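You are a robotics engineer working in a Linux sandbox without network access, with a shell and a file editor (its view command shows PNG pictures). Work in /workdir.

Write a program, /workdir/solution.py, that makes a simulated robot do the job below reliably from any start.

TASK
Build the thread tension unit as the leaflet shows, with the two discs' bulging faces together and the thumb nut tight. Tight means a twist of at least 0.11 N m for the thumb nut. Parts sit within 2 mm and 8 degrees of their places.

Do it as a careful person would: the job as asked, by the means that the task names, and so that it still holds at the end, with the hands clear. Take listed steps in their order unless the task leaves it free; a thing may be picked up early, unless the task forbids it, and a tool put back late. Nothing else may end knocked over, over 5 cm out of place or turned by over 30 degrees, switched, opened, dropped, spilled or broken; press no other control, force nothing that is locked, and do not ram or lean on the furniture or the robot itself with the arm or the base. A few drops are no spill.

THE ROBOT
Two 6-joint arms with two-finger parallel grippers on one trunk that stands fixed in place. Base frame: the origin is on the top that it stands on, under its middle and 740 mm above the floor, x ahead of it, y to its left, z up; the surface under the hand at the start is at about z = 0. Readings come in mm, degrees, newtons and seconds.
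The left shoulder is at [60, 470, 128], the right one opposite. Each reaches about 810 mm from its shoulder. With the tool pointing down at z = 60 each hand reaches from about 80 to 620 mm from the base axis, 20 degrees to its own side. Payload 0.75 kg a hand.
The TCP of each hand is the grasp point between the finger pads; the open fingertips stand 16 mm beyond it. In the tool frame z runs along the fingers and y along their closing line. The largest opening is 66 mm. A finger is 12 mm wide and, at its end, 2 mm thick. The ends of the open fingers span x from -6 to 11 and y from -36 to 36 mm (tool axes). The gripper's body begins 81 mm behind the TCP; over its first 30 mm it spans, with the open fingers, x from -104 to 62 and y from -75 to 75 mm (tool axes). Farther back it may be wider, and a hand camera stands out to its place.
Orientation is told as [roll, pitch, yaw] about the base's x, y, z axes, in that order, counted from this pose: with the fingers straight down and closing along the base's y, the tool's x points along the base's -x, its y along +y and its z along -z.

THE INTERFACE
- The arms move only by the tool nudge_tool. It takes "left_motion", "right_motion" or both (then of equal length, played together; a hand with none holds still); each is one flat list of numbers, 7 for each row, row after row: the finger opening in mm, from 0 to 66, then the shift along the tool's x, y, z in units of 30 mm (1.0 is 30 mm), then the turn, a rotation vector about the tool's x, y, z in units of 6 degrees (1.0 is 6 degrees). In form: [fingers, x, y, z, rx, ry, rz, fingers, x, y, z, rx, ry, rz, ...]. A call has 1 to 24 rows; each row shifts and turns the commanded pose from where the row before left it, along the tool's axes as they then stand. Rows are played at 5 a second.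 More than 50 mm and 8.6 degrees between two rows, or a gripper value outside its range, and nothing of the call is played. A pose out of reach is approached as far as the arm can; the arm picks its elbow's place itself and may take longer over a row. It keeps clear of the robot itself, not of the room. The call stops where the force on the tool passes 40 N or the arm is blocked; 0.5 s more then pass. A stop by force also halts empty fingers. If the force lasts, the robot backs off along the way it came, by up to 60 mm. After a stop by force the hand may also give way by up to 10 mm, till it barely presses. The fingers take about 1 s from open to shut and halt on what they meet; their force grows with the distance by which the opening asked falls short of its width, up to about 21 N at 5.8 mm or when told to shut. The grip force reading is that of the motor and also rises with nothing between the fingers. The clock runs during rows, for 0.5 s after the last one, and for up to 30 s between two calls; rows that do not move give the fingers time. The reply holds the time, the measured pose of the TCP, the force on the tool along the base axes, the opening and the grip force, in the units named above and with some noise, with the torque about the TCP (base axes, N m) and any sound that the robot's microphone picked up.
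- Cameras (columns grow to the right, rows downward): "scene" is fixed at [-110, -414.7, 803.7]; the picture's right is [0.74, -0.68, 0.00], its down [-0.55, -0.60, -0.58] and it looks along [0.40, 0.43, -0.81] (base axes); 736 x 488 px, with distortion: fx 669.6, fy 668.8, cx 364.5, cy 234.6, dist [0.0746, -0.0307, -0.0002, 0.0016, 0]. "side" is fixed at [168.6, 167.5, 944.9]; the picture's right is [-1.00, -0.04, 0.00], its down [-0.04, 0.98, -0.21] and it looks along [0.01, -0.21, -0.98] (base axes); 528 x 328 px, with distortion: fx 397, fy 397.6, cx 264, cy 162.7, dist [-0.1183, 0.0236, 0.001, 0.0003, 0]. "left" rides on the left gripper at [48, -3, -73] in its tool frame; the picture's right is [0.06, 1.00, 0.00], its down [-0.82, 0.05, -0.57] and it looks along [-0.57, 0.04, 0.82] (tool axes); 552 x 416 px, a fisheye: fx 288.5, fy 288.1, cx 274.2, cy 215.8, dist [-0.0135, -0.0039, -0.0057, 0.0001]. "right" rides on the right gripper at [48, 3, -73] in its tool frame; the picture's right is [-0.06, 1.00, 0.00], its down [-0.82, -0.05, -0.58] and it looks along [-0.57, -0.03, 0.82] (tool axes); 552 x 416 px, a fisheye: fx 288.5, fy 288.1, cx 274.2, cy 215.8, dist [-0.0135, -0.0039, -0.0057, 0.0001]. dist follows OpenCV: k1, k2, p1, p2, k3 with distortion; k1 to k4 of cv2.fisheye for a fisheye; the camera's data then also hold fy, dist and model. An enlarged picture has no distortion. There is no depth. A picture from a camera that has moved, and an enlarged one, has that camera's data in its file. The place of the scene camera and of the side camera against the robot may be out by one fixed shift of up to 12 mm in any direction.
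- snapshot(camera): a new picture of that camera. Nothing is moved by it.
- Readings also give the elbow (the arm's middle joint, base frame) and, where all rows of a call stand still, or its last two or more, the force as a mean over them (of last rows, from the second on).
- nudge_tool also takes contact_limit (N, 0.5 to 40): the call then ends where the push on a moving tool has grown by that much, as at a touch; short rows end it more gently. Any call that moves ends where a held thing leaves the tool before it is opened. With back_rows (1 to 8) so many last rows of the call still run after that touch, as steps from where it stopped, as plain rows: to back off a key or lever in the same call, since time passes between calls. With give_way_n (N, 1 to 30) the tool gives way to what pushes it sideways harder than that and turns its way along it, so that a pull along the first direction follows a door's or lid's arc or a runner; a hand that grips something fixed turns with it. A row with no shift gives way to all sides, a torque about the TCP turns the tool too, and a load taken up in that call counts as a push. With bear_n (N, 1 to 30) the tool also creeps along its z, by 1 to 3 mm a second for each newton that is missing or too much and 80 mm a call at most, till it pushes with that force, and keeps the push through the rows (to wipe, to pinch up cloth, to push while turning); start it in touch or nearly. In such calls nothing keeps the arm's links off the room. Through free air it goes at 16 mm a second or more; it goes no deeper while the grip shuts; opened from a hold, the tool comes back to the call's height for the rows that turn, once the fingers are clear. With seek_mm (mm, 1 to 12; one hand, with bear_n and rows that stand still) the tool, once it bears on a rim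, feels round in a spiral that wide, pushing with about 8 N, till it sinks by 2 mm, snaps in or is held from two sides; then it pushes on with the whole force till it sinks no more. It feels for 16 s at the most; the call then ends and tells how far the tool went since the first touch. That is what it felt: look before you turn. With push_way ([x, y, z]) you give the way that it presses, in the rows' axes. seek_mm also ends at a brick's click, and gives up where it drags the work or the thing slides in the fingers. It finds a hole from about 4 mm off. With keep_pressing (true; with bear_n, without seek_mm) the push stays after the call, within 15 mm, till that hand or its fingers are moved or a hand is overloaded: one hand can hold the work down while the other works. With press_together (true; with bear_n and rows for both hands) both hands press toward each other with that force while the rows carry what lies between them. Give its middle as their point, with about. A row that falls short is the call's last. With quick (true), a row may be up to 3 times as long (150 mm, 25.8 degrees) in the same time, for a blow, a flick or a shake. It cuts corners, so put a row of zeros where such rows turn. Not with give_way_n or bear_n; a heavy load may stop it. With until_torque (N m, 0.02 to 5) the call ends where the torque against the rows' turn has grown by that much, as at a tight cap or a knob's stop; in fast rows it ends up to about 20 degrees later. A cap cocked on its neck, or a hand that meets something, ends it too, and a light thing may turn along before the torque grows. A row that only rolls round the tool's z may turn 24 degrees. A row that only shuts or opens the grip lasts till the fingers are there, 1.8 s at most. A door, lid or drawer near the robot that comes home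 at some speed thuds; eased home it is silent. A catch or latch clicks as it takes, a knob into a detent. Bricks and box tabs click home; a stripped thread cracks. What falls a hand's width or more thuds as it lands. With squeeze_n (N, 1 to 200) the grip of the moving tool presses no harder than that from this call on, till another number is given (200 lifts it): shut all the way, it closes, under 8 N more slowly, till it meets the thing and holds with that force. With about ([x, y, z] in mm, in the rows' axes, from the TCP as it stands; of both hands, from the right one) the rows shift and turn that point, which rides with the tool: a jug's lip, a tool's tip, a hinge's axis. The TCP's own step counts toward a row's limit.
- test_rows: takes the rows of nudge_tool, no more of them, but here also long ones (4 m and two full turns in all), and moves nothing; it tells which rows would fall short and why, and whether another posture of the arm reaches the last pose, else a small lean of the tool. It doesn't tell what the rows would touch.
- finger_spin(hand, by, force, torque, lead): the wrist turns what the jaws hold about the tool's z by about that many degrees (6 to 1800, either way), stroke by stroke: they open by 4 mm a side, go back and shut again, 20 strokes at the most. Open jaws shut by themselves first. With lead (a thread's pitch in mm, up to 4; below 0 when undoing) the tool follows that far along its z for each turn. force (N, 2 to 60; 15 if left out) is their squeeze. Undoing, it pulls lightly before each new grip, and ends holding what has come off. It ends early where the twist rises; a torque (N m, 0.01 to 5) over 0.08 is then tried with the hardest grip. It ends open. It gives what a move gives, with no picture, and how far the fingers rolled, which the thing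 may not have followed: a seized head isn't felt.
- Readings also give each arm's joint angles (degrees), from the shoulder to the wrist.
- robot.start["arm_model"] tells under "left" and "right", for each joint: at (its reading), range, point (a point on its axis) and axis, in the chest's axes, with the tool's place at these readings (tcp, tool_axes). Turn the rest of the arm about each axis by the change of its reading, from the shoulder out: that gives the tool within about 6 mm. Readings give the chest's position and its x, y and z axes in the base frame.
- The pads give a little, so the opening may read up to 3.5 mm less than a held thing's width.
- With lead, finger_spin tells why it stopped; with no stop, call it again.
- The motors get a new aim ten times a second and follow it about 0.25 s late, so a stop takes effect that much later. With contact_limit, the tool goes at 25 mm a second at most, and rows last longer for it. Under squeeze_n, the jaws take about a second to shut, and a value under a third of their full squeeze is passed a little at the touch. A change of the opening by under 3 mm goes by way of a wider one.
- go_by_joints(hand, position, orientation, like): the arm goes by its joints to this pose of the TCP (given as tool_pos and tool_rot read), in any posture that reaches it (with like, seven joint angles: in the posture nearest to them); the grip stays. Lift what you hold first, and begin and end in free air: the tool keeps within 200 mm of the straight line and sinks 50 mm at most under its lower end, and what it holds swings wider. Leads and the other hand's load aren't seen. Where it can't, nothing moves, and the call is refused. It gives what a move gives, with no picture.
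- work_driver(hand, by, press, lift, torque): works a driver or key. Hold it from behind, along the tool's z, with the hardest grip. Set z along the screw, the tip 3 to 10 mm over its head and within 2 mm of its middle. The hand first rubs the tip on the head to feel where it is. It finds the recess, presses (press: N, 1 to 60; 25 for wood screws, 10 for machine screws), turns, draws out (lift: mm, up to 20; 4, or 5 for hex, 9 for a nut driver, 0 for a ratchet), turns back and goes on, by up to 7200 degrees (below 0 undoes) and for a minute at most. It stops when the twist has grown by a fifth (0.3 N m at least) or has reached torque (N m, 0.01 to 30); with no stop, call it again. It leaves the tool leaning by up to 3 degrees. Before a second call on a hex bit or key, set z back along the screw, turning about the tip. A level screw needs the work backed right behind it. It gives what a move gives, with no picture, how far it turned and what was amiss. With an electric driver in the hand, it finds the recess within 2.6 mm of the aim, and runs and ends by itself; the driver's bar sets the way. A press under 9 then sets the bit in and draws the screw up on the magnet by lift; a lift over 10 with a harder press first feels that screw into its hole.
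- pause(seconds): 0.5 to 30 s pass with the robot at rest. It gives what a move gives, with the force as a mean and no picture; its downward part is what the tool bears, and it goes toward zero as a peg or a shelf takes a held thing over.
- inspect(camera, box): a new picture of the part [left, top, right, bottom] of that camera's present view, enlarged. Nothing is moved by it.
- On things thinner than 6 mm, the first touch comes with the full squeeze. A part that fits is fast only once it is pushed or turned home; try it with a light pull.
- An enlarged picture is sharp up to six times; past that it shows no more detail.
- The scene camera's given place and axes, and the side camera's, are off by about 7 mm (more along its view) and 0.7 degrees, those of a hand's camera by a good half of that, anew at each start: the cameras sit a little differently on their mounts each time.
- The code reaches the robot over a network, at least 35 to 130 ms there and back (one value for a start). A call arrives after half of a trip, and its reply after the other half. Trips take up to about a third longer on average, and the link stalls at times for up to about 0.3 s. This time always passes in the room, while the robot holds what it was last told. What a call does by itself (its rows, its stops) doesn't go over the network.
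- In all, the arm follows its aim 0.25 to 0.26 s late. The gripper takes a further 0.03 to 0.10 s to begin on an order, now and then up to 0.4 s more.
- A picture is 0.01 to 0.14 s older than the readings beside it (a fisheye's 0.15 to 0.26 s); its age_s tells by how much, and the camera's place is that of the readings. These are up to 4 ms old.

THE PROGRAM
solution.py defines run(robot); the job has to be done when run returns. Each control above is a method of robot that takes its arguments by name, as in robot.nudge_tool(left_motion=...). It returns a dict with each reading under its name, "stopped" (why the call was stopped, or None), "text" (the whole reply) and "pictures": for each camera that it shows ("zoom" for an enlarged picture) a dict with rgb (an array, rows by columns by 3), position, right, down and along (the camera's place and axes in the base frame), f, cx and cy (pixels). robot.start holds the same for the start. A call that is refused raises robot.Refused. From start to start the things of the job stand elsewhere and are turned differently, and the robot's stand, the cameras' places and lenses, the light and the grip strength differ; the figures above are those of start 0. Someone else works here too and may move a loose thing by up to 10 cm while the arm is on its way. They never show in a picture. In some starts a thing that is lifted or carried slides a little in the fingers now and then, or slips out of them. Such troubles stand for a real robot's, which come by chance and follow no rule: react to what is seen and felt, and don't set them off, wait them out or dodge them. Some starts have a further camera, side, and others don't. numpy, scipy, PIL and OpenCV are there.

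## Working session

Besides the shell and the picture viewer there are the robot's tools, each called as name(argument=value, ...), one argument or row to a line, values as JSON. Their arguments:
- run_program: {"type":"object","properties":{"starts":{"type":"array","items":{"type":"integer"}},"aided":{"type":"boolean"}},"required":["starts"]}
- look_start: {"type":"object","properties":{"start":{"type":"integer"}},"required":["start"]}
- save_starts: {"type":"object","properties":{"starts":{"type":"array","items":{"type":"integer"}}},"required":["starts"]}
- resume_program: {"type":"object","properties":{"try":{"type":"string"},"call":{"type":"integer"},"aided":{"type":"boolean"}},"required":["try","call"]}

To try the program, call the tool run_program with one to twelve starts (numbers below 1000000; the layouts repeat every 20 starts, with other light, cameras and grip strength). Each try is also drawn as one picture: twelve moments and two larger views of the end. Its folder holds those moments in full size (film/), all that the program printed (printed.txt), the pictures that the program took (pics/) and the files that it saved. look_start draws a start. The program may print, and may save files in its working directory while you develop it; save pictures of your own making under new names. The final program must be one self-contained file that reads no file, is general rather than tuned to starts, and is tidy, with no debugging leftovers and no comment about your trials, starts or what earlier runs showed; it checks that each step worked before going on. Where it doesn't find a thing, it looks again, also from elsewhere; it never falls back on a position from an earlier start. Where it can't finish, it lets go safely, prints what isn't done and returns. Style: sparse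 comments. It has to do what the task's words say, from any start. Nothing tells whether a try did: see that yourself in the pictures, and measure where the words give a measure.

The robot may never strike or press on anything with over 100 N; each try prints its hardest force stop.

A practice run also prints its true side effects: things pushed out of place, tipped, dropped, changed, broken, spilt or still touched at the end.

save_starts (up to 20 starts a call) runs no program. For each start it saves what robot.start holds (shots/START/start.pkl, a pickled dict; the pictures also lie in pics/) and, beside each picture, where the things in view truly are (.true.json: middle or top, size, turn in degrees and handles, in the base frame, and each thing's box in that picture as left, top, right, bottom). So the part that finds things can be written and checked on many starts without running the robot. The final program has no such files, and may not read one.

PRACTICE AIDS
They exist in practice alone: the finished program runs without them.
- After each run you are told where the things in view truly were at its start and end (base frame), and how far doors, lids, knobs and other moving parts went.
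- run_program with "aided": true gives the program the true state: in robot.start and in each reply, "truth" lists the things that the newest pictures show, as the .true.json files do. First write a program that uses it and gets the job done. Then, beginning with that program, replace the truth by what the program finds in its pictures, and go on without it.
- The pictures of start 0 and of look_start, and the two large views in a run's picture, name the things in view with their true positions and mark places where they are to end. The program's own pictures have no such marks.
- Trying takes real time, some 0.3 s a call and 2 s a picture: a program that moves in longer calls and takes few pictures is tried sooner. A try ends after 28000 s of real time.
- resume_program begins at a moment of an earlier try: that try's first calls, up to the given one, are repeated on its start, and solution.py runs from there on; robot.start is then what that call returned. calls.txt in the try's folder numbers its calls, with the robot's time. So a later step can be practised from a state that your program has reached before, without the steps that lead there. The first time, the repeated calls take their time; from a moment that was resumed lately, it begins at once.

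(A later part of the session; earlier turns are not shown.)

```bash
cd /workdir && cat src/10_views.py src/20_arm.py
```

```text
"""Builds the thread tension unit.

Places are in the board frame (mm): origin on the table under the stud, axes along the board.
The hand cameras measure where the hands truly are in that frame.
"""
import copy
from collections import namedtuple

import cv2
import numpy as np
from scipy.ndimage import gaussian_filter1d

EX, EY, UP = np.eye(3)
TOOL_DOWN = np.diag([-1., 1., -1.])

MAT_Z, MAT_CENTRE, MAT_HALF, BOARD_HALF = 11., np.array([25., 0.]), (146., 316.), (150., 320.)
BLOCK_HALF, BLOCK_Z, BLOCK_BEVEL = (32., 42.), (12., 33.), 1.3
FLANGE_R, FLANGE_Z, STUD_R, STUD_TOP = 14., 46., 3., 90.
TIPS = np.array([3.7, 0., 16.])


class Trouble(Exception):
    """A step did not work."""


def first(items):
    return items[0]


def norm(v):
    return np.linalg.norm(v, axis=-1)


def unit(v):
    return v / (norm(v)[..., None] + 1e-12)


def ramp(x, low, high):
    return np.clip((x - low) / (high - low), 0, 1)


def turn(degrees):
    return cv2.Rodrigues(np.radians(np.asarray(degrees, float)))[0]


def turn_of(R):
    w = np.array([R[2, 1] - R[1, 2], R[0, 2] - R[2, 0], R[1, 0] - R[0, 1]]) / 2
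    return unit(w) * np.degrees(np.arctan2(norm(w), (np.trace(R) - 1) / 2))


def turn_between(a, b):
    w = np.cross(a, b)
    return turn(unit(w) * np.degrees(np.arctan2(norm(w), a @ b)))


def heading(v):
    return np.degrees(np.arctan2(v[1], v[0]))


def wrapped(degrees):
    return (degrees + 180) % 360 - 180


def tilt_of(axis):
    return np.degrees(np.arccos(np.clip(axis[2], -1, 1)))


def orthonormal(M):
    U, _, Vt = np.linalg.svd(M)
    return U @ Vt


def attitude(yaw, lean=0., roll=0.):
    """Fingers down, the camera looking towards yaw; lean swings the fingers that way."""
    return turn(UP * yaw) @ turn(-EY * lean) @ turn(EX * roll) @ TOOL_DOWN


class Pose:
    def __init__(self, p=(0, 0, 0), R=np.eye(3)):
        self.p, self.R = np.array(p, float), R

    def __matmul__(self, other):
        if isinstance(other, Pose):
            return Pose(self @ other.p, self.R @ other.R)
        return other @ self.R.T + self.p

    def inv(self):
        return Pose(-self.R.T @ self.p, self.R.T)

    def moved(self, shift):
        return Pose(self.p + shift, self.R)


# ---------------------------------------------------------------- pictures

def sample(image, uv):
    return cv2.remap(image, uv[..., 0].astype(np.float32), uv[..., 1].astype(np.float32),
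                     cv2.INTER_LINEAR, borderMode=cv2.BORDER_REPLICATE)


def chroma(colour):
    c = np.log(np.maximum(colour, 0) + 6.)
    return np.stack([c[..., 0] - c[..., 1], c[..., 2] - c[..., 1]], -1)


def greenest(image):
    """The chroma and the brightness of the mat."""
    px = cv2.GaussianBlur(image, (0, 0), 2)[::4, ::4].reshape(-1, 3)
    px = px[(px[:, 1] > 45) & (px.max(1) < 245)]
    if len(px) < 50:
        return np.zeros(2), 100.
    c = chroma(px)
    green = -c.mean(1) - .25 * np.abs(c[:, 0] - c[:, 1])
    mode = np.median(c[green >= np.percentile(green, 92)], 0)
    for _ in range(5):
        near = norm(c - mode)
        near = near <= max(.05, near.min())
        mode = np.median(c[near], 0)
    return mode, np.median(px[near].mean(1))


class View:
    def __init__(self, picture, whole=None):
        self.image = np.asarray(picture["rgb"], np.float32)
        self.size = np.array(self.image.shape[1::-1])
        axes = np.array([picture[k] for k in ("right", "down", "along")], float).T
        self.pose = Pose(picture["position"], orthonormal(axes))
        self.f = np.array([picture["f"], picture.get("fy", picture["f"])], float)
        self.c = np.array([picture["cx"], picture["cy"]], float)
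        self.lens, self.k = picture.get("model"), picture.get("dist")
        self.mat, self.level = greenest(self.image) if whole is None else (whole.mat, whole.level)

    def seen_from(self, pose):
        other = copy.copy(self)
        other.pose = pose
        return other

    def project(self, X):
        P, k = (X - self.pose.p) @ self.pose.R, self.k
        if self.lens == "fisheye":
            r = norm(P[..., :2]) + 1e-9
            t = np.arctan2(r, P[..., 2])
            s = np.minimum(t, 1.25) ** 2
            xy = P[..., :2] * (t * (1 + s * (k[0] + s * (k[1] + s * (k[2] + s * k[3])))) / r)[..., None]
        else:
            xy = P[..., :2] / np.maximum(P[..., 2:], 1.)
            if self.lens is not None:
                x, y = xy[..., 0], xy[..., 1]
                s = np.minimum(x * x + y * y, 1.5)
                g = 1 + s * (k[0] + s * (k[1] + s * k[4]))
                xy = np.stack([x * g + 2 * k[2] * x * y + k[3] * (s + 2 * x * x),
                               y * g + k[2] * (s + 2 * y * y) + 2 * k[3] * x * y], -1)
        return xy * self.f + self.c

    def rays(self, uv):
        uv = np.asarray(uv, float).reshape(-1, 1, 2)
        K = np.array([[self.f[0], 0, self.c[0]], [0, self.f[1], self.c[1]], [0, 0, 1]])
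        if self.lens is None:
            xy = (uv - self.c) / self.f
        else:
            undistort = cv2.fisheye.undistortPoints if self.lens == "fisheye" else cv2.undistortPoints
            xy = undistort(uv, K, np.array(self.k, float))
        return unit(np.c_[xy[:, 0], np.ones(len(xy))] @ self.pose.R.T)

    def on_plane(self, uv, z):
        d = self.rays(uv)
        return self.pose.p + d * ((z - self.pose.p[2]) / np.minimum(d[:, 2], -.02))[:, None]

    def shows(self, uv, margin=4):
        inside = np.all((uv > margin) & (uv < self.size - 1 - margin), -1)
        if self.lens == "fisheye":
            inside &= norm(uv - self.c) < self.f[0] * .93
        return inside

    def off_mat(self, colour):
        return norm(chroma(colour) - self.mat)

    def brightness(self, colour):
        return np.log((colour.mean(-1) + 6) / (self.level + 6))


# ---------------------------------------------------------------- fitting outlines to edges

# Points of a model's outline with their tangents and outward directions, and how to find their edge.
Curve = namedtuple("Curve", "X T O finder weight", defaults=(1.,))
Fit = namedtuple("Fit", "pose share count sd")


def line(a, b, n, outward, finder, weight=1.):
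    a, b = np.asarray(a, float), np.asarray(b, float)
    X = a + (b - a) * ((np.arange(n) + .5) / n)[:, None]
    return Curve(X, np.tile(unit(b - a), (n, 1)), np.tile(outward, (n, 1)), finder, weight)


def circle(r, z, n, finder, weight=1., eye=EX, span=(0., 180.)):
    """Those of a circle's n points that lie within span (degrees) of the side that faces the eye."""
    a = (np.arange(n) + .5) * 360 / n - 180
    a = np.radians(heading(eye) + a[(np.abs(a) >= span[0]) & (np.abs(a) <= span[1])])
    O = np.c_[np.cos(a), np.sin(a), np.zeros(len(a))]
    return Curve(O * r + UP * z, np.cross(UP, O), O, finder, weight)


def profiles(image, uv, n, reach, width):
    s = np.arange(-reach, reach + .01, .5)
    P = uv[:, None] + n[:, None] * s[None, :, None]
    t = np.c_[-n[:, 1], n[:, 0]][:, None]
    return s, sum(sample(image, P + k * t) for k in range(-width, width + 1)) / (2 * width + 1)


def edge(test=None, innermost=False):
    """A finder of the strongest near edge, or the first from inside, whose two sides pass the test."""
    def finder(view, uv, n, reach):
        s, colours = profiles(view.image, uv, n, reach + 4, 2)
        G = 2 * norm(gaussian_filter1d(colours, 2, axis=1, order=1))
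        s, a, b, c = s[8:-8], G[:, 7:-9], G[:, 8:-8], G[:, 9:-7]
        score = np.sqrt(b) * ((b > a) & (b >= c) & (b > 1.5)) * np.exp(-.5 * (s / (.6 * reach)) ** 2)
        if innermost:
            clear = (score > 0) & (b > .22 * b.max(1, keepdims=True) + 1)
            score = score * (clear & (clear.cumsum(1) == 1))
        if test is not None:
            smooth = gaussian_filter1d(colours, 1.5, axis=1)
            score = score * test(view, smooth[:, 2:-14], smooth[:, 14:-2])
        i, k = np.arange(len(uv)), score.argmax(1)
        a, b, c = a[i, k], b[i, k], c[i, k]
        return s[k] + .25 * (a - c) / np.minimum(a - 2 * b + c, -1e-6), score[i, k] > 0
    return finder


def leaves_mat(view, inner, outer):
    d = view.off_mat(inner)
    return (d < .1) & (view.off_mat(outer) > d + .04) & (outer[..., 0] > inner[..., 0] + 8) & (inner[..., 1] > 40)


def leaves_block(view, inner, outer):
    c = chroma(inner) - view.mat
    return (view.off_mat(outer) < .09) & (c[..., 1] > .12) & (c[..., 1] - c[..., 0] > .03)


def leaves_finger(view, inner, outer):
    return (outer.sum(-1) > 1.5 * inner.sum(-1)) & (inner.max(-1) < 100)


def block_top_edge(view, uv, n, reach):
    """Finds where the mat's colour sets in, whatever the shading of the block's bevel."""
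    if reach > 10:
        return edge(leaves_block)(view, uv, n, reach)
    s, colours = profiles(view.image, uv, n, reach + 6, 3)
    ok = leaves_block(view, colours[:, :6].mean(1), colours[:, -6:].mean(1))
    if ok.sum() < 3:
        return np.zeros(len(uv)), np.zeros(len(uv), bool)
    light = (colours / 255) ** 2.2
    block, mat = unit(np.median(unit(light[ok, :6].mean(1)), 0)), np.median(light[ok, -6:].mean(1), 0)
    G = gaussian_filter1d(light @ (mat - block * (block @ mat)), 2.4, axis=1, order=1)
    i, k = np.arange(len(uv)), G[:, 12:-12].argmax(1) + 12
    a, b, c = G[i, k - 1], G[i, k], G[i, k + 1]
    return s[k] + .25 * (a - c) / np.minimum(a - 2 * b + c, -1e-12), ok & (b >= a) & (b >= c)


def outline_in(view, curve):
    uv = view.project(curve.X)
    t = unit(view.project(curve.X + .05 * curve.T) - uv)
    n = np.c_[t[:, 1], -t[:, 0]]
    side = ((view.project(curve.X + .05 * curve.O) - uv) * n).sum(1)
    return uv, n * np.where(side < 0, -1, 1)[:, None]


def match_edges(view, curves, reach):
    """For the outline's points in view: the points, their edges' pixels, normals and weights (0: none)."""
    found = [(np.zeros((0, 3)), np.zeros((0, 2)), np.zeros((0, 2)), np.zeros(0))]
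    for curve in curves:
        uv, n = outline_in(view, curve)
        seen = view.shows(uv)
        if seen.any():
            uv, n = uv[seen], n[seen]
            off, ok = curve.finder(view, uv, n, reach)
            found.append((curve.X[seen], uv + n * off[:, None], n, ok * curve.weight))
    return [np.concatenate(column) for column in zip(*found)]


def fit_pose(views, model, guess, sd, reaches, pivot=None, start=None):
    """Moves a rigid model till its outline lies on the pictures' edges.

    model(eye, view) gives its curves. sd is the guess's doubt: mm, and degrees about the pivot.
    reaches are the distances (pixels) over which edges are sought, round by round.
    """
    pivot = guess.p if pivot is None else pivot
    prior = np.diag(1 / np.asarray(sd, float) ** 2)

    def placed(x):
        R = turn(x[3:])
        return Pose(pivot + x[:3] + R @ (guess.p - pivot), R @ guess.R)

    def misfit(x):
        back = placed(x).inv()
        return np.concatenate([((v.seen_from(back @ v.pose).project(X) - U) * N).sum(1)
                               for v, (X, U, N, _) in zip(views, matches)])

    x = np.zeros(6)
    if start is not None:
        x[3:] = turn_of(start.R @ guess.R.T)
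        x[:3] = start.p - placed(x).p
    for reach in reaches:
        local = [v.seen_from(placed(x).inv() @ v.pose) for v in views]
        matches = [match_edges(v, model(v.pose.p, v), reach) for v in local]
        weight = np.concatenate([m[3] for m in matches])
        r = misfit(x)
        J = np.stack([misfit(x + .01 * e) - r for e in np.eye(6)], 1) / .01
        for scale in np.maximum(reach * np.array([.5, .3, .2, .15, .15]), .45):
            # Neighbouring points share their errors, so each counts for little.
            w = .15 * weight / (scale ** 2 + r ** 2) / (1 + (r / (3 * scale)) ** 2)
            H = J.T @ (J * w[:, None]) + prior
            step = -np.linalg.solve(H, J.T @ (w * r) + prior @ x)
            x, r = x + step, r + J @ step
    good = (weight > 0) & (np.abs(r) < 1.)
    return Fit(placed(x), good.sum() / max(len(r), 1), good.sum(), np.sqrt(np.diag(np.linalg.inv(H))))


def mat_outline(eye, view):
    curves = []
    for O, T, across, along in ((EX, EY, *MAT_HALF), (EY, EX, *MAT_HALF[::-1])):
        for sign in (1, -1):
            mid, half = np.r_[MAT_CENTRE, MAT_Z] + sign * O * across, along - 3
            curves.append(line(mid - T * half, mid + T * half, int(half / 3), sign * O, edge(leaves_mat), .6))
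    return curves


def block_outline(eye, view):
    curves, b = [], BLOCK_BEVEL
    for k, sign in ((0, 1), (0, -1), (1, 1), (1, -1)):
        O, T = sign * np.eye(3)[k], np.eye(3)[1 - k]
        beyond = (eye @ O - BLOCK_HALF[k]) / (eye[2] - MAT_Z)
        mid = O * (BLOCK_HALF[k] - b) + UP * (BLOCK_Z[0] + b if beyond > 0 else BLOCK_Z[1] - b)
        n = unit(np.cross(T, mid - eye))
        n, half = n * np.sign(n @ O), BLOCK_HALF[1 - k] - 3
        finder, weight = (block_top_edge, 1.) if beyond < .02 else (edge(leaves_block), .3)
        count = int(half * (.4 if view.lens else 1))
        curves.append(line(mid + b * n - T * half, mid + b * n + T * half, count, n, finder, weight))
    return curves


def board_outline(holder):
    def model(eye, view):
        return mat_outline(eye, view) + [c._replace(X=holder @ c.X, T=c.T @ holder.R.T, O=c.O @ holder.R.T)
                                         for c in block_outline(holder.inv() @ eye, view)]
    return model


def finger_outline(opening):
    """The fingers' ends, from the middle between the tips."""
    curves = []
    for s in (1, -1):
        near, far = np.array([5., s * opening / 2, 0]), np.array([-5., s * opening / 2, 0])
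        curves += [line(near - EX, far + EX, 12, -s * EY, edge(leaves_finger)),
                   line(far + [-.5, s * .14, -1.3], far + [-6., s * 1.7, -16], 16, -s * EY, edge(leaves_finger)),
                   line(near + [.4, s * 3.3, -2], near + [2.7, s * 8.9, -14], 16, s * EY + UP, edge(leaves_finger))]
    return curves


def best_shift(view, curves, shifts, contrast, gap=2.):
    """The shift of an outline at which the colours on its two sides differ most as they should."""
    uv, n = (np.concatenate(a) for a in zip(*(outline_in(view, c) for c in curves)))
    at = view.project(np.concatenate([c.X for c in curves]) + shifts[:, None])
    score = contrast(view, sample(view.image, at - gap * n), sample(view.image, at + gap * n))
    return shifts[(score * view.shows(at)).sum(1).argmax()]


def grid(*axes):
    return np.stack(np.meshgrid(*axes, indexing="ij"), -1).reshape(-1, len(axes))


def find_fingertips(view, opening):
    """The middle between the fingertips, for a view that is posed in the tool's frame."""
    curves, span = finger_outline(opening), np.arange(-12., 12.1, .8)
    shifts = TIPS + grid(span, span, np.arange(-12., 12.1, 1.5)) @ view.pose.R.T
    guess = Pose(best_shift(view, curves, shifts, leaves_finger, 4.))
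    return fit_pose([view], lambda eye, v: curves, guess, [5, 5, 5, .01, .01, .01], (6, 4, 3, 2))
# ---------------------------------------------------------------- arms

JOINTS = [0, 1, 3, 4, 5, 6]
SHOULDER = np.eye(6)[1]
# A joint with friction comes to rest short of its aim, by a like amount if it always comes the same way.
RUN_UP = np.array([1., -2.4, -1.2, 1.2, 1.2, 0.])
FRICTION = np.array([.17, .7, .3, .2, .2, .2])


class Kinematics:
    def __init__(self, start, side):
        model = start["arm_model"][side]
        chest = Pose(start["chest position"], orthonormal(np.array(start["chest axes"], float).T))
        self.at, self.limits = np.array(model["at"])[JOINTS], np.array(model["range"])[JOINTS]
        self.points = chest @ np.array(model["point"])[JOINTS]
        self.axes = unit(np.array(model["axis"])[JOINTS]) @ chest.R.T
        self.tool = chest @ Pose(model["tcp"], orthonormal(np.array(model["tool_axes"]).T))
        self.shoulder = self.points[1]
        self.hand_length = norm(self.tool.p - self.points[4])
        self.reach = norm(self.points[2] - self.shoulder) + norm(self.points[4] - self.points[2])

    def chain(self, q):
        link, axes, points = Pose(), [], []
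        for axis, point, angle in zip(self.axes, self.points, q - self.at):
            axes.append(link.R @ axis)
            points.append(link @ point)
            R = turn(axis * angle)
            link = link @ Pose(point - R @ point, R)
        tool, axes = link @ self.tool, np.array(axes)
        return tool, np.vstack([np.radians(np.cross(axes, tool.p - np.array(points))).T, axes.T])

    def forward(self, q):
        return self.chain(q)[0]

    def spare_reach(self, pose):
        return self.reach - norm(pose.p - pose.R[:, 2] * self.hand_length - self.shoulder)

    def solve(self, pose):
        """The joint angles of a pose, with the elbow up."""
        if self.spare_reach(pose) < 1:
            raise Trouble("a pose is out of reach")
        bearing, sense = heading(pose.p - self.shoulder), np.sign(self.axes[0, 2])
        q = np.array([sense * bearing, 20., 70., 0., 85., sense * wrapped(bearing - heading(-pose.R[:, 0]))])
        for _ in range(30):
            tool, J = self.chain(q)
            step = np.linalg.solve(J, np.r_[pose.p - tool.p, turn_of(pose.R @ tool.R.T)])
            q = q + step / max(1, np.abs(step).max() / 20)
            if np.abs(step).max() < 1e-3:
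                if np.all((q > self.limits[:, 0] + 3) & (q < self.limits[:, 1] - 3)):
                    return q
                break
        raise Trouble("a pose is out of reach")


def between(a, b, step=35., step_turn=7.):
    w = turn_of(b.R @ a.R.T)
    n = int(max(norm(b.p - a.p) / step, norm(w) / step_turn)) + 1
    return [Pose(a.p + (b.p - a.p) * k / n, turn(w * k / n) @ a.R) for k in range(1, n + 1)]


class Arm:
    """One arm. Its poses are where the tool truly is in the board frame, as far as that is known."""

    def __init__(self, robot, side):
        self.robot, self.side, self.board = robot, side, Pose()
        self.kinematics = Kinematics(robot.start, side)
        self.take(robot.start)
        self.aim, self.opening_aim = self.read, float(np.clip(self.opening, 0, 66))
        self.lens = View(robot.start["pictures"][side])
        self.camera = self.read.inv() @ self.lens.pose
        self.shift, self.twist, self.lag, self.q_aim = np.zeros(3), np.eye(3), np.zeros(6), self.q
        self.calibrated = self.parked = False

    def take(self, reply):
        roll, pitch, yaw = reply[self.side + "_tool_rot"]
        R = turn(UP * yaw) @ turn(EY * pitch) @ turn(EX * roll) @ TOOL_DOWN
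        self.read = Pose(reply[self.side + "_tool_pos"], R)
        self.q = np.array(reply[self.side + "_joint angles"])[JOINTS]
        self.opening, self.torque = reply[self.side + "_opening"], np.array(reply[self.side + "_torque"])
        self.stopped = reply["stopped"]

    @property
    def pose(self):
        told = self.board.inv() @ self.read
        return Pose(told.p + self.shift, self.twist @ told.R)

    @property
    def wrist(self):
        """How far the wrist stands turned from its middle, anticlockwise from above."""
        return -np.sign(self.kinematics.axes[0, 2]) * self.q[5]

    def correct(self, pose):
        told = self.board.inv() @ self.read
        self.shift, self.twist = pose.p - told.p, pose.R @ told.R.T

    def as_read(self, pose):
        return self.board @ Pose(pose.p - self.shift, self.twist.T @ pose.R)

    def joints_for(self, pose):
        return self.kinematics.solve(self.as_read(pose))

    def reaches(self, pose):
        """Whether the arm reaches a pose without folding up or stretching its wrist straight."""
        try:
            q = self.joints_for(pose)
        except Trouble:
            return False
        return q[2] < 148 and q[4] > 15

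    def spare_reach(self, pose):
        return self.kinematics.spare_reach(self.as_read(pose))

    def within_reach(self, pose):
        """The pose, drawn towards the shoulder as far as need be."""
        inward = unit(self.board.inv() @ self.kinematics.shoulder - pose.p) * (1, 1, 0)
        for k in range(0, 200, 5):
            if self.spare_reach(pose.moved(inward * k)) > 4:
                return pose.moved(inward * k)
        return pose

    def bearing(self, point):
        return heading(point - self.board.inv() @ self.kinematics.shoulder)

    def send(self, rows, aim, **options):
        self.parked = False
        try:
            self.take(self.robot.nudge_tool(**{self.side + "_motion": [float(x) for x in np.ravel(rows)]}, **options))
        except self.robot.Refused as refusal:
            raise Trouble("a move was refused (%s)" % refusal)
        if not self.stopped and (norm(self.read.p - aim.p) > 28 or norm(turn_of(self.read.R @ aim.R.T)) > 12):
            self.stopped = "it fell short"
        self.aim = self.read if self.stopped else aim
        return not self.stopped

    def play(self, aims, opening=None, rest=1, **options):
        """Leads the commanded pose through the aims (base frame); tells whether it got to the end."""
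        if opening is not None:
            self.opening_aim = float(np.clip(opening, 0, 66))
        path = [self.aim]
        for aim in aims:
            path += between(path[-1], aim)
        path += [path[-1]] * rest
        for first in range(0, len(path) - 1, 24):
            part = path[first:first + 25]
            steps = [a.inv() @ b for a, b in zip(part, part[1:])]
            if not self.send([[self.opening_aim, *(s.p / 30), *(turn_of(s.R) / 6)] for s in steps], part[-1], **options):
                return False
        return True

    def set_fingers(self, opening):
        self.play([], opening, rest=5 if opening == 0 else 3)

    def roll(self, degrees, opening, wait, **options):
        """Sets the fingers, then turns the wrist alone; clockwise from above is positive."""
        n, self.opening_aim = int(abs(degrees) / 22) + 1, opening
        rows = [[opening, 0, 0, 0, 0, 0, 0]] * wait + [[opening, 0, 0, 0, 0, 0, degrees / n / 6]] * n
        return self.send(rows, self.aim @ Pose(R=turn(UP * degrees)), **options)

    def follow(self, joints, opening=None):
        self.q_aim = joints[-1] + self.lag
        if not self.play([self.kinematics.forward(q + self.lag) for q in joints], opening):
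            raise Trouble("the %s arm was stopped" % self.side)

    def move(self, poses, opening=None):
        self.follow([self.joints_for(pose) for pose in poses], opening)

    def land(self, pose, opening=None, via=(), learn=.7, blocked=np.inf):
        """Comes down on a pose from some 25 mm above it; gives the miss."""
        q, via = self.joints_for(pose), via or [self.within_reach(self.pose.moved(UP * 15))]
        self.follow([self.joints_for(p) for p in via] + [q + RUN_UP * k for k in (1, 1, .5, .2, .05, 0)], opening)
        miss = self.pose.p - pose.p
        if miss[2] < blocked:
            self.lag = self.lag + learn * np.clip(q - self.q, -2.5, 2.5)
        return miss

    def slide(self, pose, step=5.):
        """Goes straight on from where it is, taking up each joint's friction first."""
        way, rows = self.joints_for(pose) - self.q, int(norm(pose.p - self.pose.p) / step) + 1
        slack = FRICTION * (np.clip(way / .2, -1, 1) + np.sign(RUN_UP))
        self.follow([self.q + way * k / rows + slack for k in range(rows + 1)])

    def dip(self, depth):
        """Goes on down by the shoulder alone, so that no other joint slips."""
        way, rows = SHOULDER * depth / -self.kinematics.chain(self.q)[1][2, 1], int(depth / 1.5) + 1
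        self.follow([self.q_aim - self.lag + way * (k + 1) / rows for k in range(rows)])

    def picture(self):
        self.lens = View(self.robot.snapshot(camera=self.side)["pictures"][self.side])
        return self.lens.seen_from(self.pose @ self.camera)

    def close_up(self):
        """An enlarged picture of the fingertips and what lies just beyond them."""
        box = box_around(self.lens.seen_from(self.camera), TIPS + UP * 20, 43)
        zoom = self.robot.inspect(camera=self.side, box=box)["pictures"]["zoom"]
        return View(zoom, self.lens).seen_from(self.pose @ self.camera)


def box_around(view, point, radius):
    half = min(view.f[0] * radius / norm(point - view.pose.p), view.size.min() / 2 - 1)
    middle = np.clip(view.project(point), half, view.size - 1 - half)
    return [int(round(x)) for x in (*(middle - half), *(middle + half))]
```

```bash
cd /workdir && cat src/30_parts.py src/40_room.py src/50_search.py
```

```text
# ---------------------------------------------------------------- parts

# Heights count from a part's underside. hull: its outline as (radius, height), from below. rings: further edges.
# face: the edges of a plain top face (a negative radius for its hole). grip: where the fingertips hold it.
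# seat: its height on the stud. ledge: what the fingertips must stay above there. peg: its height on a peg.
Part = namedtuple("Part", "name hull rings face grip seat ledge peg")
LOWER_DISC = Part("lower disc", ((14., 0.), (14., .8)), ((3.4, 3.),), (), -3.3, 46., 46., 8.)
UPPER_DISC = Part("upper disc", ((14., 2.2), (14., 3.)), ((13.2, 3.), (3.4, .8)), (), -1.4, 49., 47., 8.)
CUP = Part("spring cup", ((12., .4), (12., 8.6)), ((10.6, 9.), (3.4, 2.)), (), 3., 51.7, 52., 5.)
SPRING = Part("spring", ((8.1, .6), (8., 5.), (7.3, 11.), (5.85, 17.4)), (), (), 4., 54., 60.7, 0.)
WASHER = Part("stop washer", ((8.92, 0.), (8.92, 2.)), ((3.7, 2.),), (), -2.7, 72., 64., 8.)
DIAL = Part("dial", ((15.8, 0.), (15.8, 13.6)), (), (), 5., 66., 62., 0.)
NUT = Part("thumb nut", ((8.8, 3.5), (8.8, 12.3)), (), ((8.15, 13.), (-3.7, 13.)), 4., 80., 80., 0.)
PARTS = (LOWER_DISC, UPPER_DISC, CUP, SPRING, WASHER, DIAL, NUT)
SPRING_LYING = 103.


def radius_of(part):
    return max(r for r, _ in part.hull)


def height_of(part):
    return max(z for _, z in part.hull + part.rings + part.face)


def opening_for(part, room=7.):
    return 2 * (radius_of(part) + room)


def kind_of(part):
    return LOWER_DISC if part is UPPER_DISC else part


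def lies(place):
    return tilt_of(place.R[:, 2]) > 45


def middle_of(part, place):
    return place @ (UP * height_of(part) / 2)


def underside(part, place):
    return min((place @ circle(r, z, 24, None).X)[:, 2].min() for r, z in part.hull + ((3., 0.),))


def part_outline(part):
    def model(eye, view):
        finder, weight, hull = edge(), .3 if part.face else 1., np.array(part.hull)
        # Each band of the hull faces the eye up to some angle to either side; the outline runs between the bands.
        curves, limits = [], [180. * (eye[2] < hull[0, 1])]
        for (r, z), (next_r, next_z) in zip(hull, hull[1:]):
            cosine = (r - (r - next_r) / (next_z - z) * (eye[2] - z)) / (norm(eye[:2]) + 1e-6)
            limits.append(np.degrees(np.arccos(np.clip(cosine, -1, 1))))
            for side in (1, -1) if next_z - z > 3 and 5 < limits[-1] < 175 else ():
                O = turn(UP * (heading(eye) + side * limits[-1])) @ EX
                curves.append(line(O * r + UP * z, O * next_r + UP * next_z, int((next_z - z) / 2), O, finder, weight))
        limits.append(180. * (eye[2] > hull[-1, 1]))
        for k, (r, z) in enumerate(hull):
            arc = circle(r, z, int(5 * r), finder, weight, eye, sorted(limits[k:k + 2]))
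            curves.append(arc._replace(O=arc.O + UP * np.sign(z - hull[:, 1].mean()) * (k in (0, len(hull) - 1))))
        if eye[2] > height_of(part):
            curves += [circle(r, z, int(4 * r) + 12, finder) for r, z in part.rings]
            curves += [circle(r, z, int(5 * abs(r)) + 12, edge(innermost=True)) for r, z in part.face]
        return [c for c in curves if len(c.X)]
    return model


def differs(view, inner, outer):
    d = norm(inner - outer)
    return d / (d + 20)


def fit_part(view, part, guess, search, depth_doubt=2., tilt_doubt=.6):
    """Fits a part's outline, seeking it up to search (mm) across the line of sight."""
    local = view.seen_from(guess.inv() @ view.pose)
    ray = unit(UP * height_of(part) / 2 - local.pose.p)
    across = unit(np.cross(ray, local.pose.R[:, 1]))
    axes = np.array([across, np.cross(ray, across), ray])
    curves = part_outline(part)(local.pose.p, view)
    span = np.arange(-search, search + .01, .5)
    shift = best_shift(local, curves, grid(span, span, depth_doubt * np.array([-1.5, 0, 1.5])) @ axes, differs)
    fine = np.arange(-.5, .51, .25)
    shift = best_shift(local, curves, shift + grid(fine, fine, depth_doubt * np.linspace(-1, 1, 5)) @ axes, differs)
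    return fit_pose([view], part_outline(part), guess @ Pose(shift), np.repeat([3, tilt_doubt], 3), (5, 4, 3, 3))


def fit_tilted(view, part, guess, tool):
    """Fits a part that may have tilted in the fingers."""
    pivot, fits = middle_of(part, guess), []
    for side, tip in grid([0., -10., 10.], np.arange(-32., 33, 8)):
        R = turn(tool.R @ (side, tip, 0))
        fits.append(fit_part(view, part, Pose(pivot + R @ (guess.p - pivot), R @ guess.R), 5, 2.5, 4.))
    best = max(fits, key=lambda fit: fit.share - norm(turn_of(fit.pose.R @ guess.R.T)) / 400)
    return fit_part(view, part, best.pose, 1, 1., 3.)


def along_sight(view, part, place, z):
    """The place at another height at which a part would look the same."""
    ray = place + UP * height_of(part) * .7 - view.pose.p
    return place + ray * (z - place[2]) / ray[2]


def weighed(view, part, fit, z, doubt):
    """A part's size in the picture tells its height only roughly; this weighs that against a known height."""
    trust = doubt ** 2 / (doubt ** 2 + (6 if part is SPRING else 180 / radius_of(part) ** 2) ** 2)
    return Pose(along_sight(view, part, fit.pose.p, z + trust * (fit.pose.p[2] - z)), fit.pose.R)


def disc_side(view, guess):
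    """Which way a disc bulges: its hole lies above or below its rim."""
    return max((LOWER_DISC, UPPER_DISC), key=lambda disc: hole_share(view, disc, guess))


def hole_share(view, disc, guess):
    local = view.seen_from(fit_part(view, disc, guess, 6, 3.).pose.inv() @ view.pose)
    X, edges, normals, weights = match_edges(local, [circle(*disc.rings[-1], 60, edge(), 1., local.pose.p, (0, 80))], 5)
    return np.sum(weights * np.exp(-((local.project(X) - edges) * normals).sum(1) ** 2 / 2)) / max(len(X), 1)


def blueness(view, colour):
    tint = chroma(colour) - view.mat
    return ramp(tint[..., 1] - tint[..., 0], .18, .3) * ramp(view.brightness(colour), -1.7, -1.3)


def spring_attitude(sights):
    """Whether the spring stands or which way it lies, from its blue patch in some (view, middle) pairs."""
    attitudes = [np.eye(3)] + [turn(UP * yaw) @ turn(EY * SPRING_LYING) for yaw in range(0, 360, 10)]
    body = np.vstack([circle(r, z, 24, None).X for r, z in SPRING.hull]) - UP * 9
    misfit = np.zeros(len(attitudes))
    for view, middle in sights:
        ray = unit(middle - view.pose.p)
        axes = np.array([unit(np.cross(ray, EX + EY)), unit(np.cross(ray, np.cross(ray, EX + EY)))])
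        cells = grid(*2 * [np.arange(-22., 22, .4)])
        colour = sample(cv2.GaussianBlur(view.image, (0, 0), 1), view.project(middle + cells @ axes).reshape(110, 110, 2))
        blue = cv2.morphologyEx((blueness(view, colour) > .5).astype(np.uint8), cv2.MORPH_OPEN, np.ones((2, 2)))
        _, labels = cv2.connectedComponents(cv2.morphologyEx(blue, cv2.MORPH_CLOSE, np.ones((7, 7))))
        labels = labels.ravel()
        if not labels.any():
            continue
        patch = cells[labels == np.bincount(labels[labels > 0]).argmax()]
        ways = circle(1, 0, 36, None).X[:, :2]
        for k, R in enumerate(attitudes):
            # How much farther the patch reaches than the body, each way; a shift and a common margin are let pass.
            extra = (patch @ ways.T).max(0) - (body @ R.T @ axes.T @ ways.T).max(0)
            misfit[k] += np.std(extra - ways @ (extra @ ways) / 18) ** 2
    # Seen end on, a lying spring looks much like a standing one, so the commoner case gets the benefit.
    misfit[0] -= .12 * len(sights)
    return attitudes[misfit.argmin()]
# ---------------------------------------------------------------- keeping clear

TRAVEL_Z = 132.
BODY_POINTS, BEST_RATE = 162, 61.
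PEGS = np.array([(-50, -195), (-60, 125), (5, -120), (50, -205), (-77, -117), (0, 197)], float)
# Uprights of the robot itself, in the base frame: x, y, radius, height.
UPRIGHTS = ((0, 0, 58, 60), (0, 0, 48, 130), (0, 0, 27, 2000), (60, 470, 105, 190), (60, -470, 105, 190))


def hand_points(opening):
    """Points on the outside of the fingers, the camera and the gripper's body, in the tool frame."""
    points = []
    for h in (0, 7, 14, 25, 40, 55, 75):
        y = min(opening / 2 + 2 + .55 * h, 75)
        points.append(TIPS + grid(np.linspace(-5 - .4 * h, 5 + .25 * h, 3), [-y, -opening / 2, opening / 2, y], [-h]))
    points.append(grid([30., 50., 70.], [-25., 0., 25.], [-58., -90.]))
    points.append(grid(np.linspace(-104, 62, 9), np.linspace(-75, 75, 8), [-81., -111.]))
    return np.vstack(points)


def gap_to_upright(X, x, y, radius, height):
    return np.maximum(norm(X[..., :2] - (x, y)) - radius, X[..., 2] - height)


def gap_to_leaflet(X):
    front = MAT_CENTRE[0] + BOARD_HALF[0] + 15 + .5 * X[..., 2]
    return np.maximum(np.maximum(.9 * (front - X[..., 0]), np.abs(X[..., 1]) - 290), X[..., 2] - 275)


def gap_to_holder(X, holder):
    X = holder.inv() @ X
    block = np.maximum((np.abs(X[..., :2]) - BLOCK_HALF).max(-1), X[..., 2] - FLANGE_Z)
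    return np.minimum(block, gap_to_upright(X, 0, 0, 16, STUD_TOP + 3))


def gap_to_board(X):
    return np.maximum((np.abs(X[..., :2] - MAT_CENTRE) - BOARD_HALF).max(-1), X[..., 2] - MAT_Z)


def support_at(xy):
    return MAT_Z * np.all(np.abs(xy[..., :2] - MAT_CENTRE) < BOARD_HALF, -1)


def rests_for(view, part, place):
    """The places along the line of sight at which a part would have something under it, the likeliest first."""
    on_peg, on_mat, on_table = (along_sight(view, part, place, z) for z in (MAT_Z + part.peg, MAT_Z, 0.))
    rests = [on_peg] * bool(part.peg and min(norm(on_peg[:2] - PEGS)) < 10)
    rests += [on_mat] * bool(np.all(np.abs(on_mat[:2] - MAT_CENTRE) < np.add(BOARD_HALF, 4)))
    return rests + [on_table] * bool(not rests or support_at(on_table) == 0)


def at_rest(view, part, fit):
    lift = UP * 9 * lies(fit.pose)
    rest = min(rests_for(view, part, fit.pose.p - lift), key=lambda p: abs(p[2] + lift[2] - fit.pose.p[2])) + lift
    return Pose(weighed(view, part, fit, rest[2], 2.).p, fit.pose.R if lies(fit.pose) else np.eye(3))


def tool_with(point, at, R):
    """The pose of the tool that puts one of its points at a place."""
    return Pose(at - R @ point, R)


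def raised(pose):
    return pose.moved(UP * max(0., TRAVEL_Z - (pose @ TIPS)[2]))


def route(arm, start, end):
    """Up, across and to above the end; the wrist turns by way of its middle, not past its stops."""
    a, b = raised(start), raised(end)
    rolls = [wrapped(heading(-pose.R[:, 0]) - arm.bearing(pose.p)) for pose in (a, b)]
    middle = (a.p + b.p) / 2
    middle = Pose(middle, attitude(arm.bearing(middle) + np.mean(rolls), (lean_of(a) + lean_of(b)) / 2))
    return [arm.within_reach(pose) for pose in (a, middle, b)]


def lean_of(pose):
    return np.degrees(np.arcsin(-pose.R[2, 0]))
# ---------------------------------------------------------------- searching

Sighting = namedtuple("Sighting", "score part place view")
LOOKOUTS = [np.array([x, y, 150.]) for x, y in ((-30, 110), (-30, 280), (-150, 240), (90, 200), (-130, 80),
                                                (-30, -110), (-30, -280), (-150, -240), (90, -200), (-130, -80))]


def level(pose):
    return Pose([*pose.p[:2], 0.], turn(UP * heading(pose.R[:, 0])))


def top_view(view, xs, ys, z, frame=Pose()):
    """The picture laid on a level plane, and which of its cells are in view."""
    uv = view.project(frame @ grid(xs, ys, [z])).reshape(len(xs), len(ys), 2)
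    return sample(view.image, uv), view.shows(uv)


def find_board(view):
    """The board's pose in the frame of a view that shows most of it."""
    step, best = 4., (-np.inf, None)
    xs, ys = np.arange(-100., 700, step), np.arange(-640., 640, step)
    for yaw in np.arange(-40., 41, 2):
        frame = Pose(R=turn(UP * yaw))
        colour, seen = top_view(view, xs, ys, MAT_Z, frame)
        light = view.brightness(colour)
        vote = seen * np.where(view.off_mat(colour) < .07, light > -.5, -.5 * (light > .2))
        score = cv2.boxFilter(vote, -1, (int(2 * MAT_HALF[1] / step), int(2 * MAT_HALF[0] / step)), borderType=0)
        i, j = np.unravel_index(score.argmax(), score.shape)
        if score[i, j] > best[0]:
            best = score[i, j], frame @ Pose([xs[i] - MAT_CENTRE[0], ys[j] - MAT_CENTRE[1], 0])
    return fit_pose([view], mat_outline, best[1], [30, 30, 30, 2, 2, 3], (24, 20, 14, 10, 6, 4, 2))


def search_area():
    """The places on the table and the board where a part may lie."""
    X = grid(np.arange(-270., 271, 15), np.arange(-420., 421, 15), [0.])
    X[:, 2] = support_at(X)
    return X[gap_to_leaflet(X) > 0]


def tiles(view, places):
    """Overlapping boxes of a view that together show those of the places that it sees well."""
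    ray = places - view.pose.p
    uv = view.project(places)
    good = view.shows(uv, 2) & (-ray[:, 2] > .5 * norm(ray))
    if not good.any():
        return []
    side = min(view.f[0] * 260 / np.median(norm(ray[good])), view.size.min() - 1)
    uv, boxes, inner = uv[good], [], .4 * side
    corners = grid(*(np.linspace(0, n - 1 - side, 24) for n in view.size))
    at_border = np.c_[corners < 1, corners > view.size - 2 - side]
    low, high = corners + side / 2 - inner - side * at_border[:, :2], corners + side / 2 + inner + side * at_border[:, 2:]
    covers = np.all((uv >= low[:, None]) & (uv <= high[:, None]), -1)
    while covers.any():
        # The hardest place to cover goes first, which keeps the boxes few.
        options = covers.sum(0)
        able = covers[:, np.where(options > 0, options, np.inf).argmin()]
        k = (covers.sum(1) * able).argmax()
        if covers[k].sum() > 3:
            boxes.append((covers[k].sum(), [int(x) for x in (*corners[k], *(corners[k] + side))]))
        covers = covers & ~covers[k]
    return [box for _, box in sorted(boxes, reverse=True)]


def around(image, r, n=12):
    """The image shifted n ways, so that each cell gets the values on a circle round it."""
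    a = np.arange(n) * 2 * np.pi / n
    return np.stack([np.roll(image, (-round(r * np.cos(t)), -round(r * np.sin(t))), (0, 1)) for t in a])


def ring_mean(image, inner, outer):
    r = norm(grid(*2 * [np.arange(-int(outer), int(outer) + 1)])).reshape(2 * int(outer) + 1, -1)
    kernel = ((r >= inner) & (r <= outer)).astype(np.float32)
    return cv2.filter2D(image.astype(np.float32), -1, kernel / kernel.sum())


def likeness(view, colour):
    """For a top view with a cell to the mm: how much each cell looks like the middle of a part's top."""
    tint, light = chroma(colour) - view.mat, view.brightness(colour)
    red, blue = tint[..., 0], tint[..., 1]
    lit = ramp(light, -1.7, -1.3)
    steel = lit * ramp(red, .04, .08) * ramp(red, .3, .22) * ramp(np.abs(blue - .02), .2, .13)

    def spot(image, inner, outer, clear):
        return ring_mean(image, inner, outer) * (1 - ramp(ring_mean(image, clear, clear + 6), .15, .6))

    rim = norm(around(np.dstack([4 * tint, light]), 11.5, 16) - around(np.dstack([4 * tint, light]), 16.5, 16))
    black = ring_mean(light, 4, 7)
    digits = around(light, 11.5, 30) - black
    dial = (ring_mean(ramp(light, .05, -.25) * ramp(red, .03, .07) * ramp(blue, -.1, -.03), 4, 7)
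            * ramp(digits.reshape(6, 5, *light.shape).max(1), .2, .6).prod(0) * ramp(np.sort(digits, 0)[7], .7, .4)
            * ramp(np.abs(around(light, 6) - black).mean(0), .3, .15))
    face = around(light, 6)
    nut = (ring_mean(steel, 4.5, 7) * ramp(face.min(0) - ring_mean(light, 0, 1.5), .1, .7)
           * ramp(face.std(0), .3, .12) * ramp(face.mean(0), -.9, -.55) * ramp(cv2.dilate(dial, np.ones((9, 9))), .6, .2))
    disc = (ring_mean(steel, 6, 12) * np.mean(ramp(rim, .15, .45), 0) ** 2 * ramp(ring_mean(light, 6, 12), -.5, -.2)
            * ramp(cv2.dilate(dial, np.ones((15, 15))), .6, .2))
    return {LOWER_DISC: disc * (1 - ramp(ring_mean(steel, 17, 21), .5, 1.5)), DIAL: dial, NUT: nut,
            CUP: spot(lit * ramp(blue, -.45, -.65) * ramp(red, .85, .7), 4, 11, 18),
            WASHER: spot(lit * ramp(red, .45, .65) * ramp(blue, -.45, -.3), 4, 8.5, 13),
            SPRING: spot(blueness(view, colour), 0, 8, 17)}


def find_parts(view, area, holder):
    """What a view shows of the parts within an area (low and high corner)."""
    xs, ys = (np.arange(low - 25, high + 25, .5) for low, high in zip(*area))
    colour, seen = top_view(view, xs[:len(xs) // 2 * 2], ys[:len(ys) // 2 * 2], 20.)
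    colour = cv2.resize(colour, None, fx=.5, fy=.5, interpolation=cv2.INTER_AREA)
    seen = cv2.erode(seen[::2, ::2].astype(np.uint8), np.ones((33, 33)), borderValue=0)
    stud = view.on_plane(view.project(holder @ grid([0.], [0.], np.arange(FLANGE_Z, STUD_TOP, 4))), 20.)
    found = []
    for part, score in likeness(view, colour).items():
        score = cv2.GaussianBlur(score.astype(np.float32), (0, 0), .7) * seen
        for i, j in np.argwhere((score > .25) & (score == cv2.dilate(score, np.ones((21, 21))))):
            X = np.array([xs[2 * i] + .25, ys[2 * j] + .25, 20.])
            place = rests_for(view, part, X - UP * height_of(part) * (1 if part in (DIAL, NUT) else .5))[0]
            if norm(stud - X).min() > 17 and gap_to_leaflet(place) > 0:
                outline = 1. if part is SPRING else ramp(fit_part(view, part, Pose(place), 3, 1.).share, .25, .6)
                found.append(Sighting(score[i, j] * outline, part, place, view))
    return [sighting for sighting in found if sighting.score > .25]


def allot(parts, sightings, refuted):
    """Gives each part its best sighting, the surest first."""
    options, chosen = [], {}
    for part in parts:
        for s in sightings:
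            if s.part is kind_of(part) and not any(p is part and norm(place - s.place) < 10 for p, place in refuted):
                side = hole_share(s.view, part, Pose(s.place)) if s.part is LOWER_DISC else 0.
                options.append((s.score + .3 * side, part, s))
    for _, part, s in sorted(options, key=first, reverse=True):
        if s.score > .4 and part not in chosen and all(norm((s.place - o.place)[:2]) > 14 for o in chosen.values()):
            chosen[part] = s
    return chosen


def area_of(view, places):
    X = places[view.shows(view.project(places), 0)]
    return X.min(0)[:2] - 10, X.max(0)[:2] + 10


def find_holder(view):
    """The holder's pose, from the top of its block, in a view of the whole board."""
    step, best = 2., (-np.inf, None)
    span = np.arange(-200., 200, step)
    for yaw in np.arange(-90., 90, 6):
        frame = Pose(R=turn(UP * yaw))
        colour, seen = top_view(view, span, span, BLOCK_Z[1] - 6, frame)
        tint = chroma(colour) - view.mat
        block = seen * ramp(tint[..., 1] - tint[..., 0], .03, .1) * ramp(tint[..., 1], .08, .13)
        inner, outer = (cv2.boxFilter(block, -1, (int(BLOCK_HALF[1] + k), int(BLOCK_HALF[0] + k)), normalize=False,
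                                      borderType=0) for k in (2, 22))
        score = 2 * inner - outer
        i, j = np.unravel_index(score.argmax(), score.shape)
        if score[i, j] > best[0]:
            best = score[i, j], frame @ Pose([span[i], span[j], 0])
    return best[1] if best[0] > .3 * np.prod(BLOCK_HALF) else None
```

```bash
cd /workdir && cat src/60_job.py
```

```text
# ---------------------------------------------------------------- the workplace

class Workplace:
    """Knows where things are, and leads the hands among them."""

    def __init__(self, robot):
        self.robot = robot
        self.arms = [Arm(robot, side) for side in ("left", "right")]
        self.board, self.holder = None, Pose()
        self.loose, self.places, self.sightings = list(PARTS), {}, {}
        self.refuted, self.failed_grips = [], []

    def park(self, arm):
        if not arm.parked:
            shoulder = arm.kinematics.shoulder
            home = arm.board.inv() @ Pose([shoulder[0] + 270, shoulder[1], 250.], attitude(0))
            arm.move(route(arm, arm.pose, home))
            arm.parked = True

    def call_in(self, arm):
        for other in self.arms:
            if other is not arm:
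                self.park(other)
        if not arm.calibrated:
            self.calibrate(arm)

    def clearance(self, pose, opening, without=None):
        X = pose @ hand_points(opening)
        base = self.board @ X
        gaps = [gap_to_upright(base, *upright) for upright in UPRIGHTS]
        gaps += [gap_to_leaflet(X), gap_to_holder(X, self.holder) + 4, (X[:, 2] - support_at(X))[-BODY_POINTS:]]
        gaps += [gap_to_board(X) + 3] * bool(support_at(pose @ TIPS) == 0)
        gaps += [gap_to_upright(X, *place.p[:2], radius_of(part), place.p[2] + height_of(part) + 5) + 6
                 for part, place in self.places.items() if part is not without]
        return min(gap.min() for gap in gaps)

    def rate(self, arm, pose, opening, part=None):
        """A score for the room and the reach that a hand has at a pose and on its way down to it."""
        spare = min(arm.spare_reach(raised(pose)), arm.spare_reach(pose))
        if spare < 8:
            return -np.inf
        room = min(self.clearance(p, opening, part) for p in (pose, pose.moved(UP * 25), raised(pose)))
        if room < 2 or not (arm.reaches(pose) and arm.reaches(raised(pose))):
            return -np.inf
        failures = sum(norm(p.p - pose.p) < 30 and norm(turn_of(p.R @ pose.R.T)) < 20 for p in self.failed_grips)
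        return 3 * min(room, 10) + min(room, 22) + .3 * min(spare, 30) - 15 * failures

    def best_attitude(self, arm, tips, lean, opening, part=None):
        best, bearing = (-np.inf, None), arm.bearing(tips)
        for roll in sorted(wrapped(np.arange(0, 360, 15) - bearing), key=abs):
            if best[0] < BEST_RATE - abs(roll) / 25:
                R = attitude(bearing + roll, lean)
                score = self.rate(arm, tool_with(TIPS, tips, R), opening, part) - abs(roll) / 25
                best = max(best, (score, R), key=first)
        return best

    def plan(self, part, tips):
        """The arm and attitude for a pick, and whether that arm can go on to the stud with it."""
        options = []
        for arm in self.arms:
            for lean in (0, 10, 18, 26, -12, -22):
                score, R = self.best_attitude(arm, tips, lean, opening_for(part), part)
                if R is not None:
                    at_stud = tool_with(TIPS, self.holder.p, attitude(arm.bearing(self.holder.p), lean))
                    spare = arm.spare_reach(raised(at_stud))
                    onward = spare > 8 and (part is not NUT or lean == 0)
                    score += .4 * min(spare, 32) if onward else -100
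                    options.append((score - .55 * abs(lean), arm, R, onward))
        if not options:
            raise Trouble("no hand can get at the " + part.name)
        return max(options, key=first)[1:]

    def sight(self, arm):
        """Corrects the hand's pose by what its camera shows of the board."""
        view, model, best = arm.picture(), board_outline(self.holder), None
        for doubt, reaches in (((2., .5), (12,)), ((6., 1.5), (36, 22, 12)), ((15., 2.5), (60, 40, 25, 12))):
            fit = fit_pose([view], model, Pose(), np.repeat(doubt, 3), reaches + (6, 4, 2), arm.pose.p)
            if best is None or not arm.calibrated or fit.count > 1.25 * best.count + 8:
                best = fit
        if best.count >= 25:
            arm.correct(best.pose.inv() @ arm.pose)
        return best

    def sight_holder(self, arm, views, doubt, reaches):
        """Measures the holder against the hand. It stands level on the mat, so the rest is the hand's error."""
        fit = fit_pose(views, block_outline, self.holder, [doubt, doubt, 1.5, .2, .2, doubt], reaches)
        if fit.count < 35 or fit.sd[:2].max() > 1.:
            return False
        self.holder = level(fit.pose)
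        arm.correct(self.holder @ fit.pose.inv() @ arm.pose)
        return True

    def calibrate(self, arm):
        """Finds where the hand truly is, and where its fingertips are before its camera."""
        side, measured = np.sign(arm.kinematics.shoulder[1]), False
        for x, y, z in ((-20, 150, 140), (-20, 80, 150), (30, 190, 140), (-40, 230, 140), (0, 120, 170)):
            tips = np.array([x, side * y, z], float)
            pose = tool_with(TIPS, tips, attitude(arm.bearing(tips)))
            if not arm.reaches(pose):
                continue
            arm.move(route(arm, arm.pose, pose), opening=45)
            arm.set_fingers(45)
            if not measured:
                fit = find_fingertips(arm.close_up().seen_from(arm.camera), arm.opening)
                measured = fit.share > .55
                if measured:
                    arm.camera = arm.camera.moved(TIPS - fit.pose.p)
            fit = self.sight(arm)
            if measured and fit.count > 80 and fit.sd[:3].max() < 2.5:
                arm.calibrated = True
                return
        raise Trouble("the %s hand could not find its bearings" % arm.side)

    def lookouts(self):
        """Cameras with their views of the work: the fixed ones first, then the hands' from many places."""
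        for arm in self.arms:
            self.park(arm)
        for camera in ("scene", "side"):
            if camera in self.robot.start["pictures"]:
                view = View(self.robot.snapshot(camera=camera)["pictures"][camera])
                fit = find_board(view)
                if fit.count < 100 or fit.sd[:2].max() > 8:
                    continue
                if self.board is None or norm((fit.pose.p - self.board.p)[:2]) > 40:
                    self.board = level(fit.pose)
                    for arm in self.arms:
                        arm.board, arm.calibrated = self.board, False
                yield camera, view.seen_from(fit.pose.inv() @ view.pose)
        if self.board is None:
            return
        for tips in LOOKOUTS:
            options = [(*self.best_attitude(arm, tips, lean, 66), arm) for arm in self.arms for lean in (0, 15)]
            _, R, arm = max(options, key=first)
            if R is not None:
                self.call_in(arm)
                arm.move(route(arm, arm.pose, tool_with(TIPS, tips, R)))
                arm.play([], rest=2)
                self.sight(arm)
                yield arm.side, arm.picture()

    def enlarged(self, camera, view, box):
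        return View(self.robot.inspect(camera=camera, box=box)["pictures"]["zoom"], view).seen_from(view.pose)

    def locate_holder(self, camera, view):
        guess = find_holder(view)
        if guess is None:
            return False
        near = self.enlarged(camera, view, box_around(view, guess.p + UP * 25, 90))
        fit = fit_pose([near], block_outline, guess, [8, 8, .5, .1, .1, 8], (30, 20, 12, 6, 4, 2))
        if fit.share > .35:
            self.holder = level(fit.pose)
        return fit.share > .35

    def survey(self, wanted=None):
        """Looks till the holder and the wanted part are found."""
        found, holder_found = [], False
        for camera, view in self.lookouts():
            holder_found = holder_found or self.locate_holder(camera, view)
            if wanted is not None:
                area = search_area()
                area = area[norm(area - view.pose.p) < (330 if view.lens == "fisheye" else np.inf)]
                for box in tiles(view, area):
                    tile = self.enlarged(camera, view, box)
                    found += find_parts(tile, area_of(tile, area), self.holder)
                self.sightings = allot(self.loose, found, self.refuted)
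                self.places = {part: Pose(sighting.place) for part, sighting in self.sightings.items()}
            if holder_found and (wanted is None or wanted in self.places):
                return
        self.refuted = []
        raise Trouble("the %s is not to be seen" % (wanted.name if holder_found else "holder"))
```

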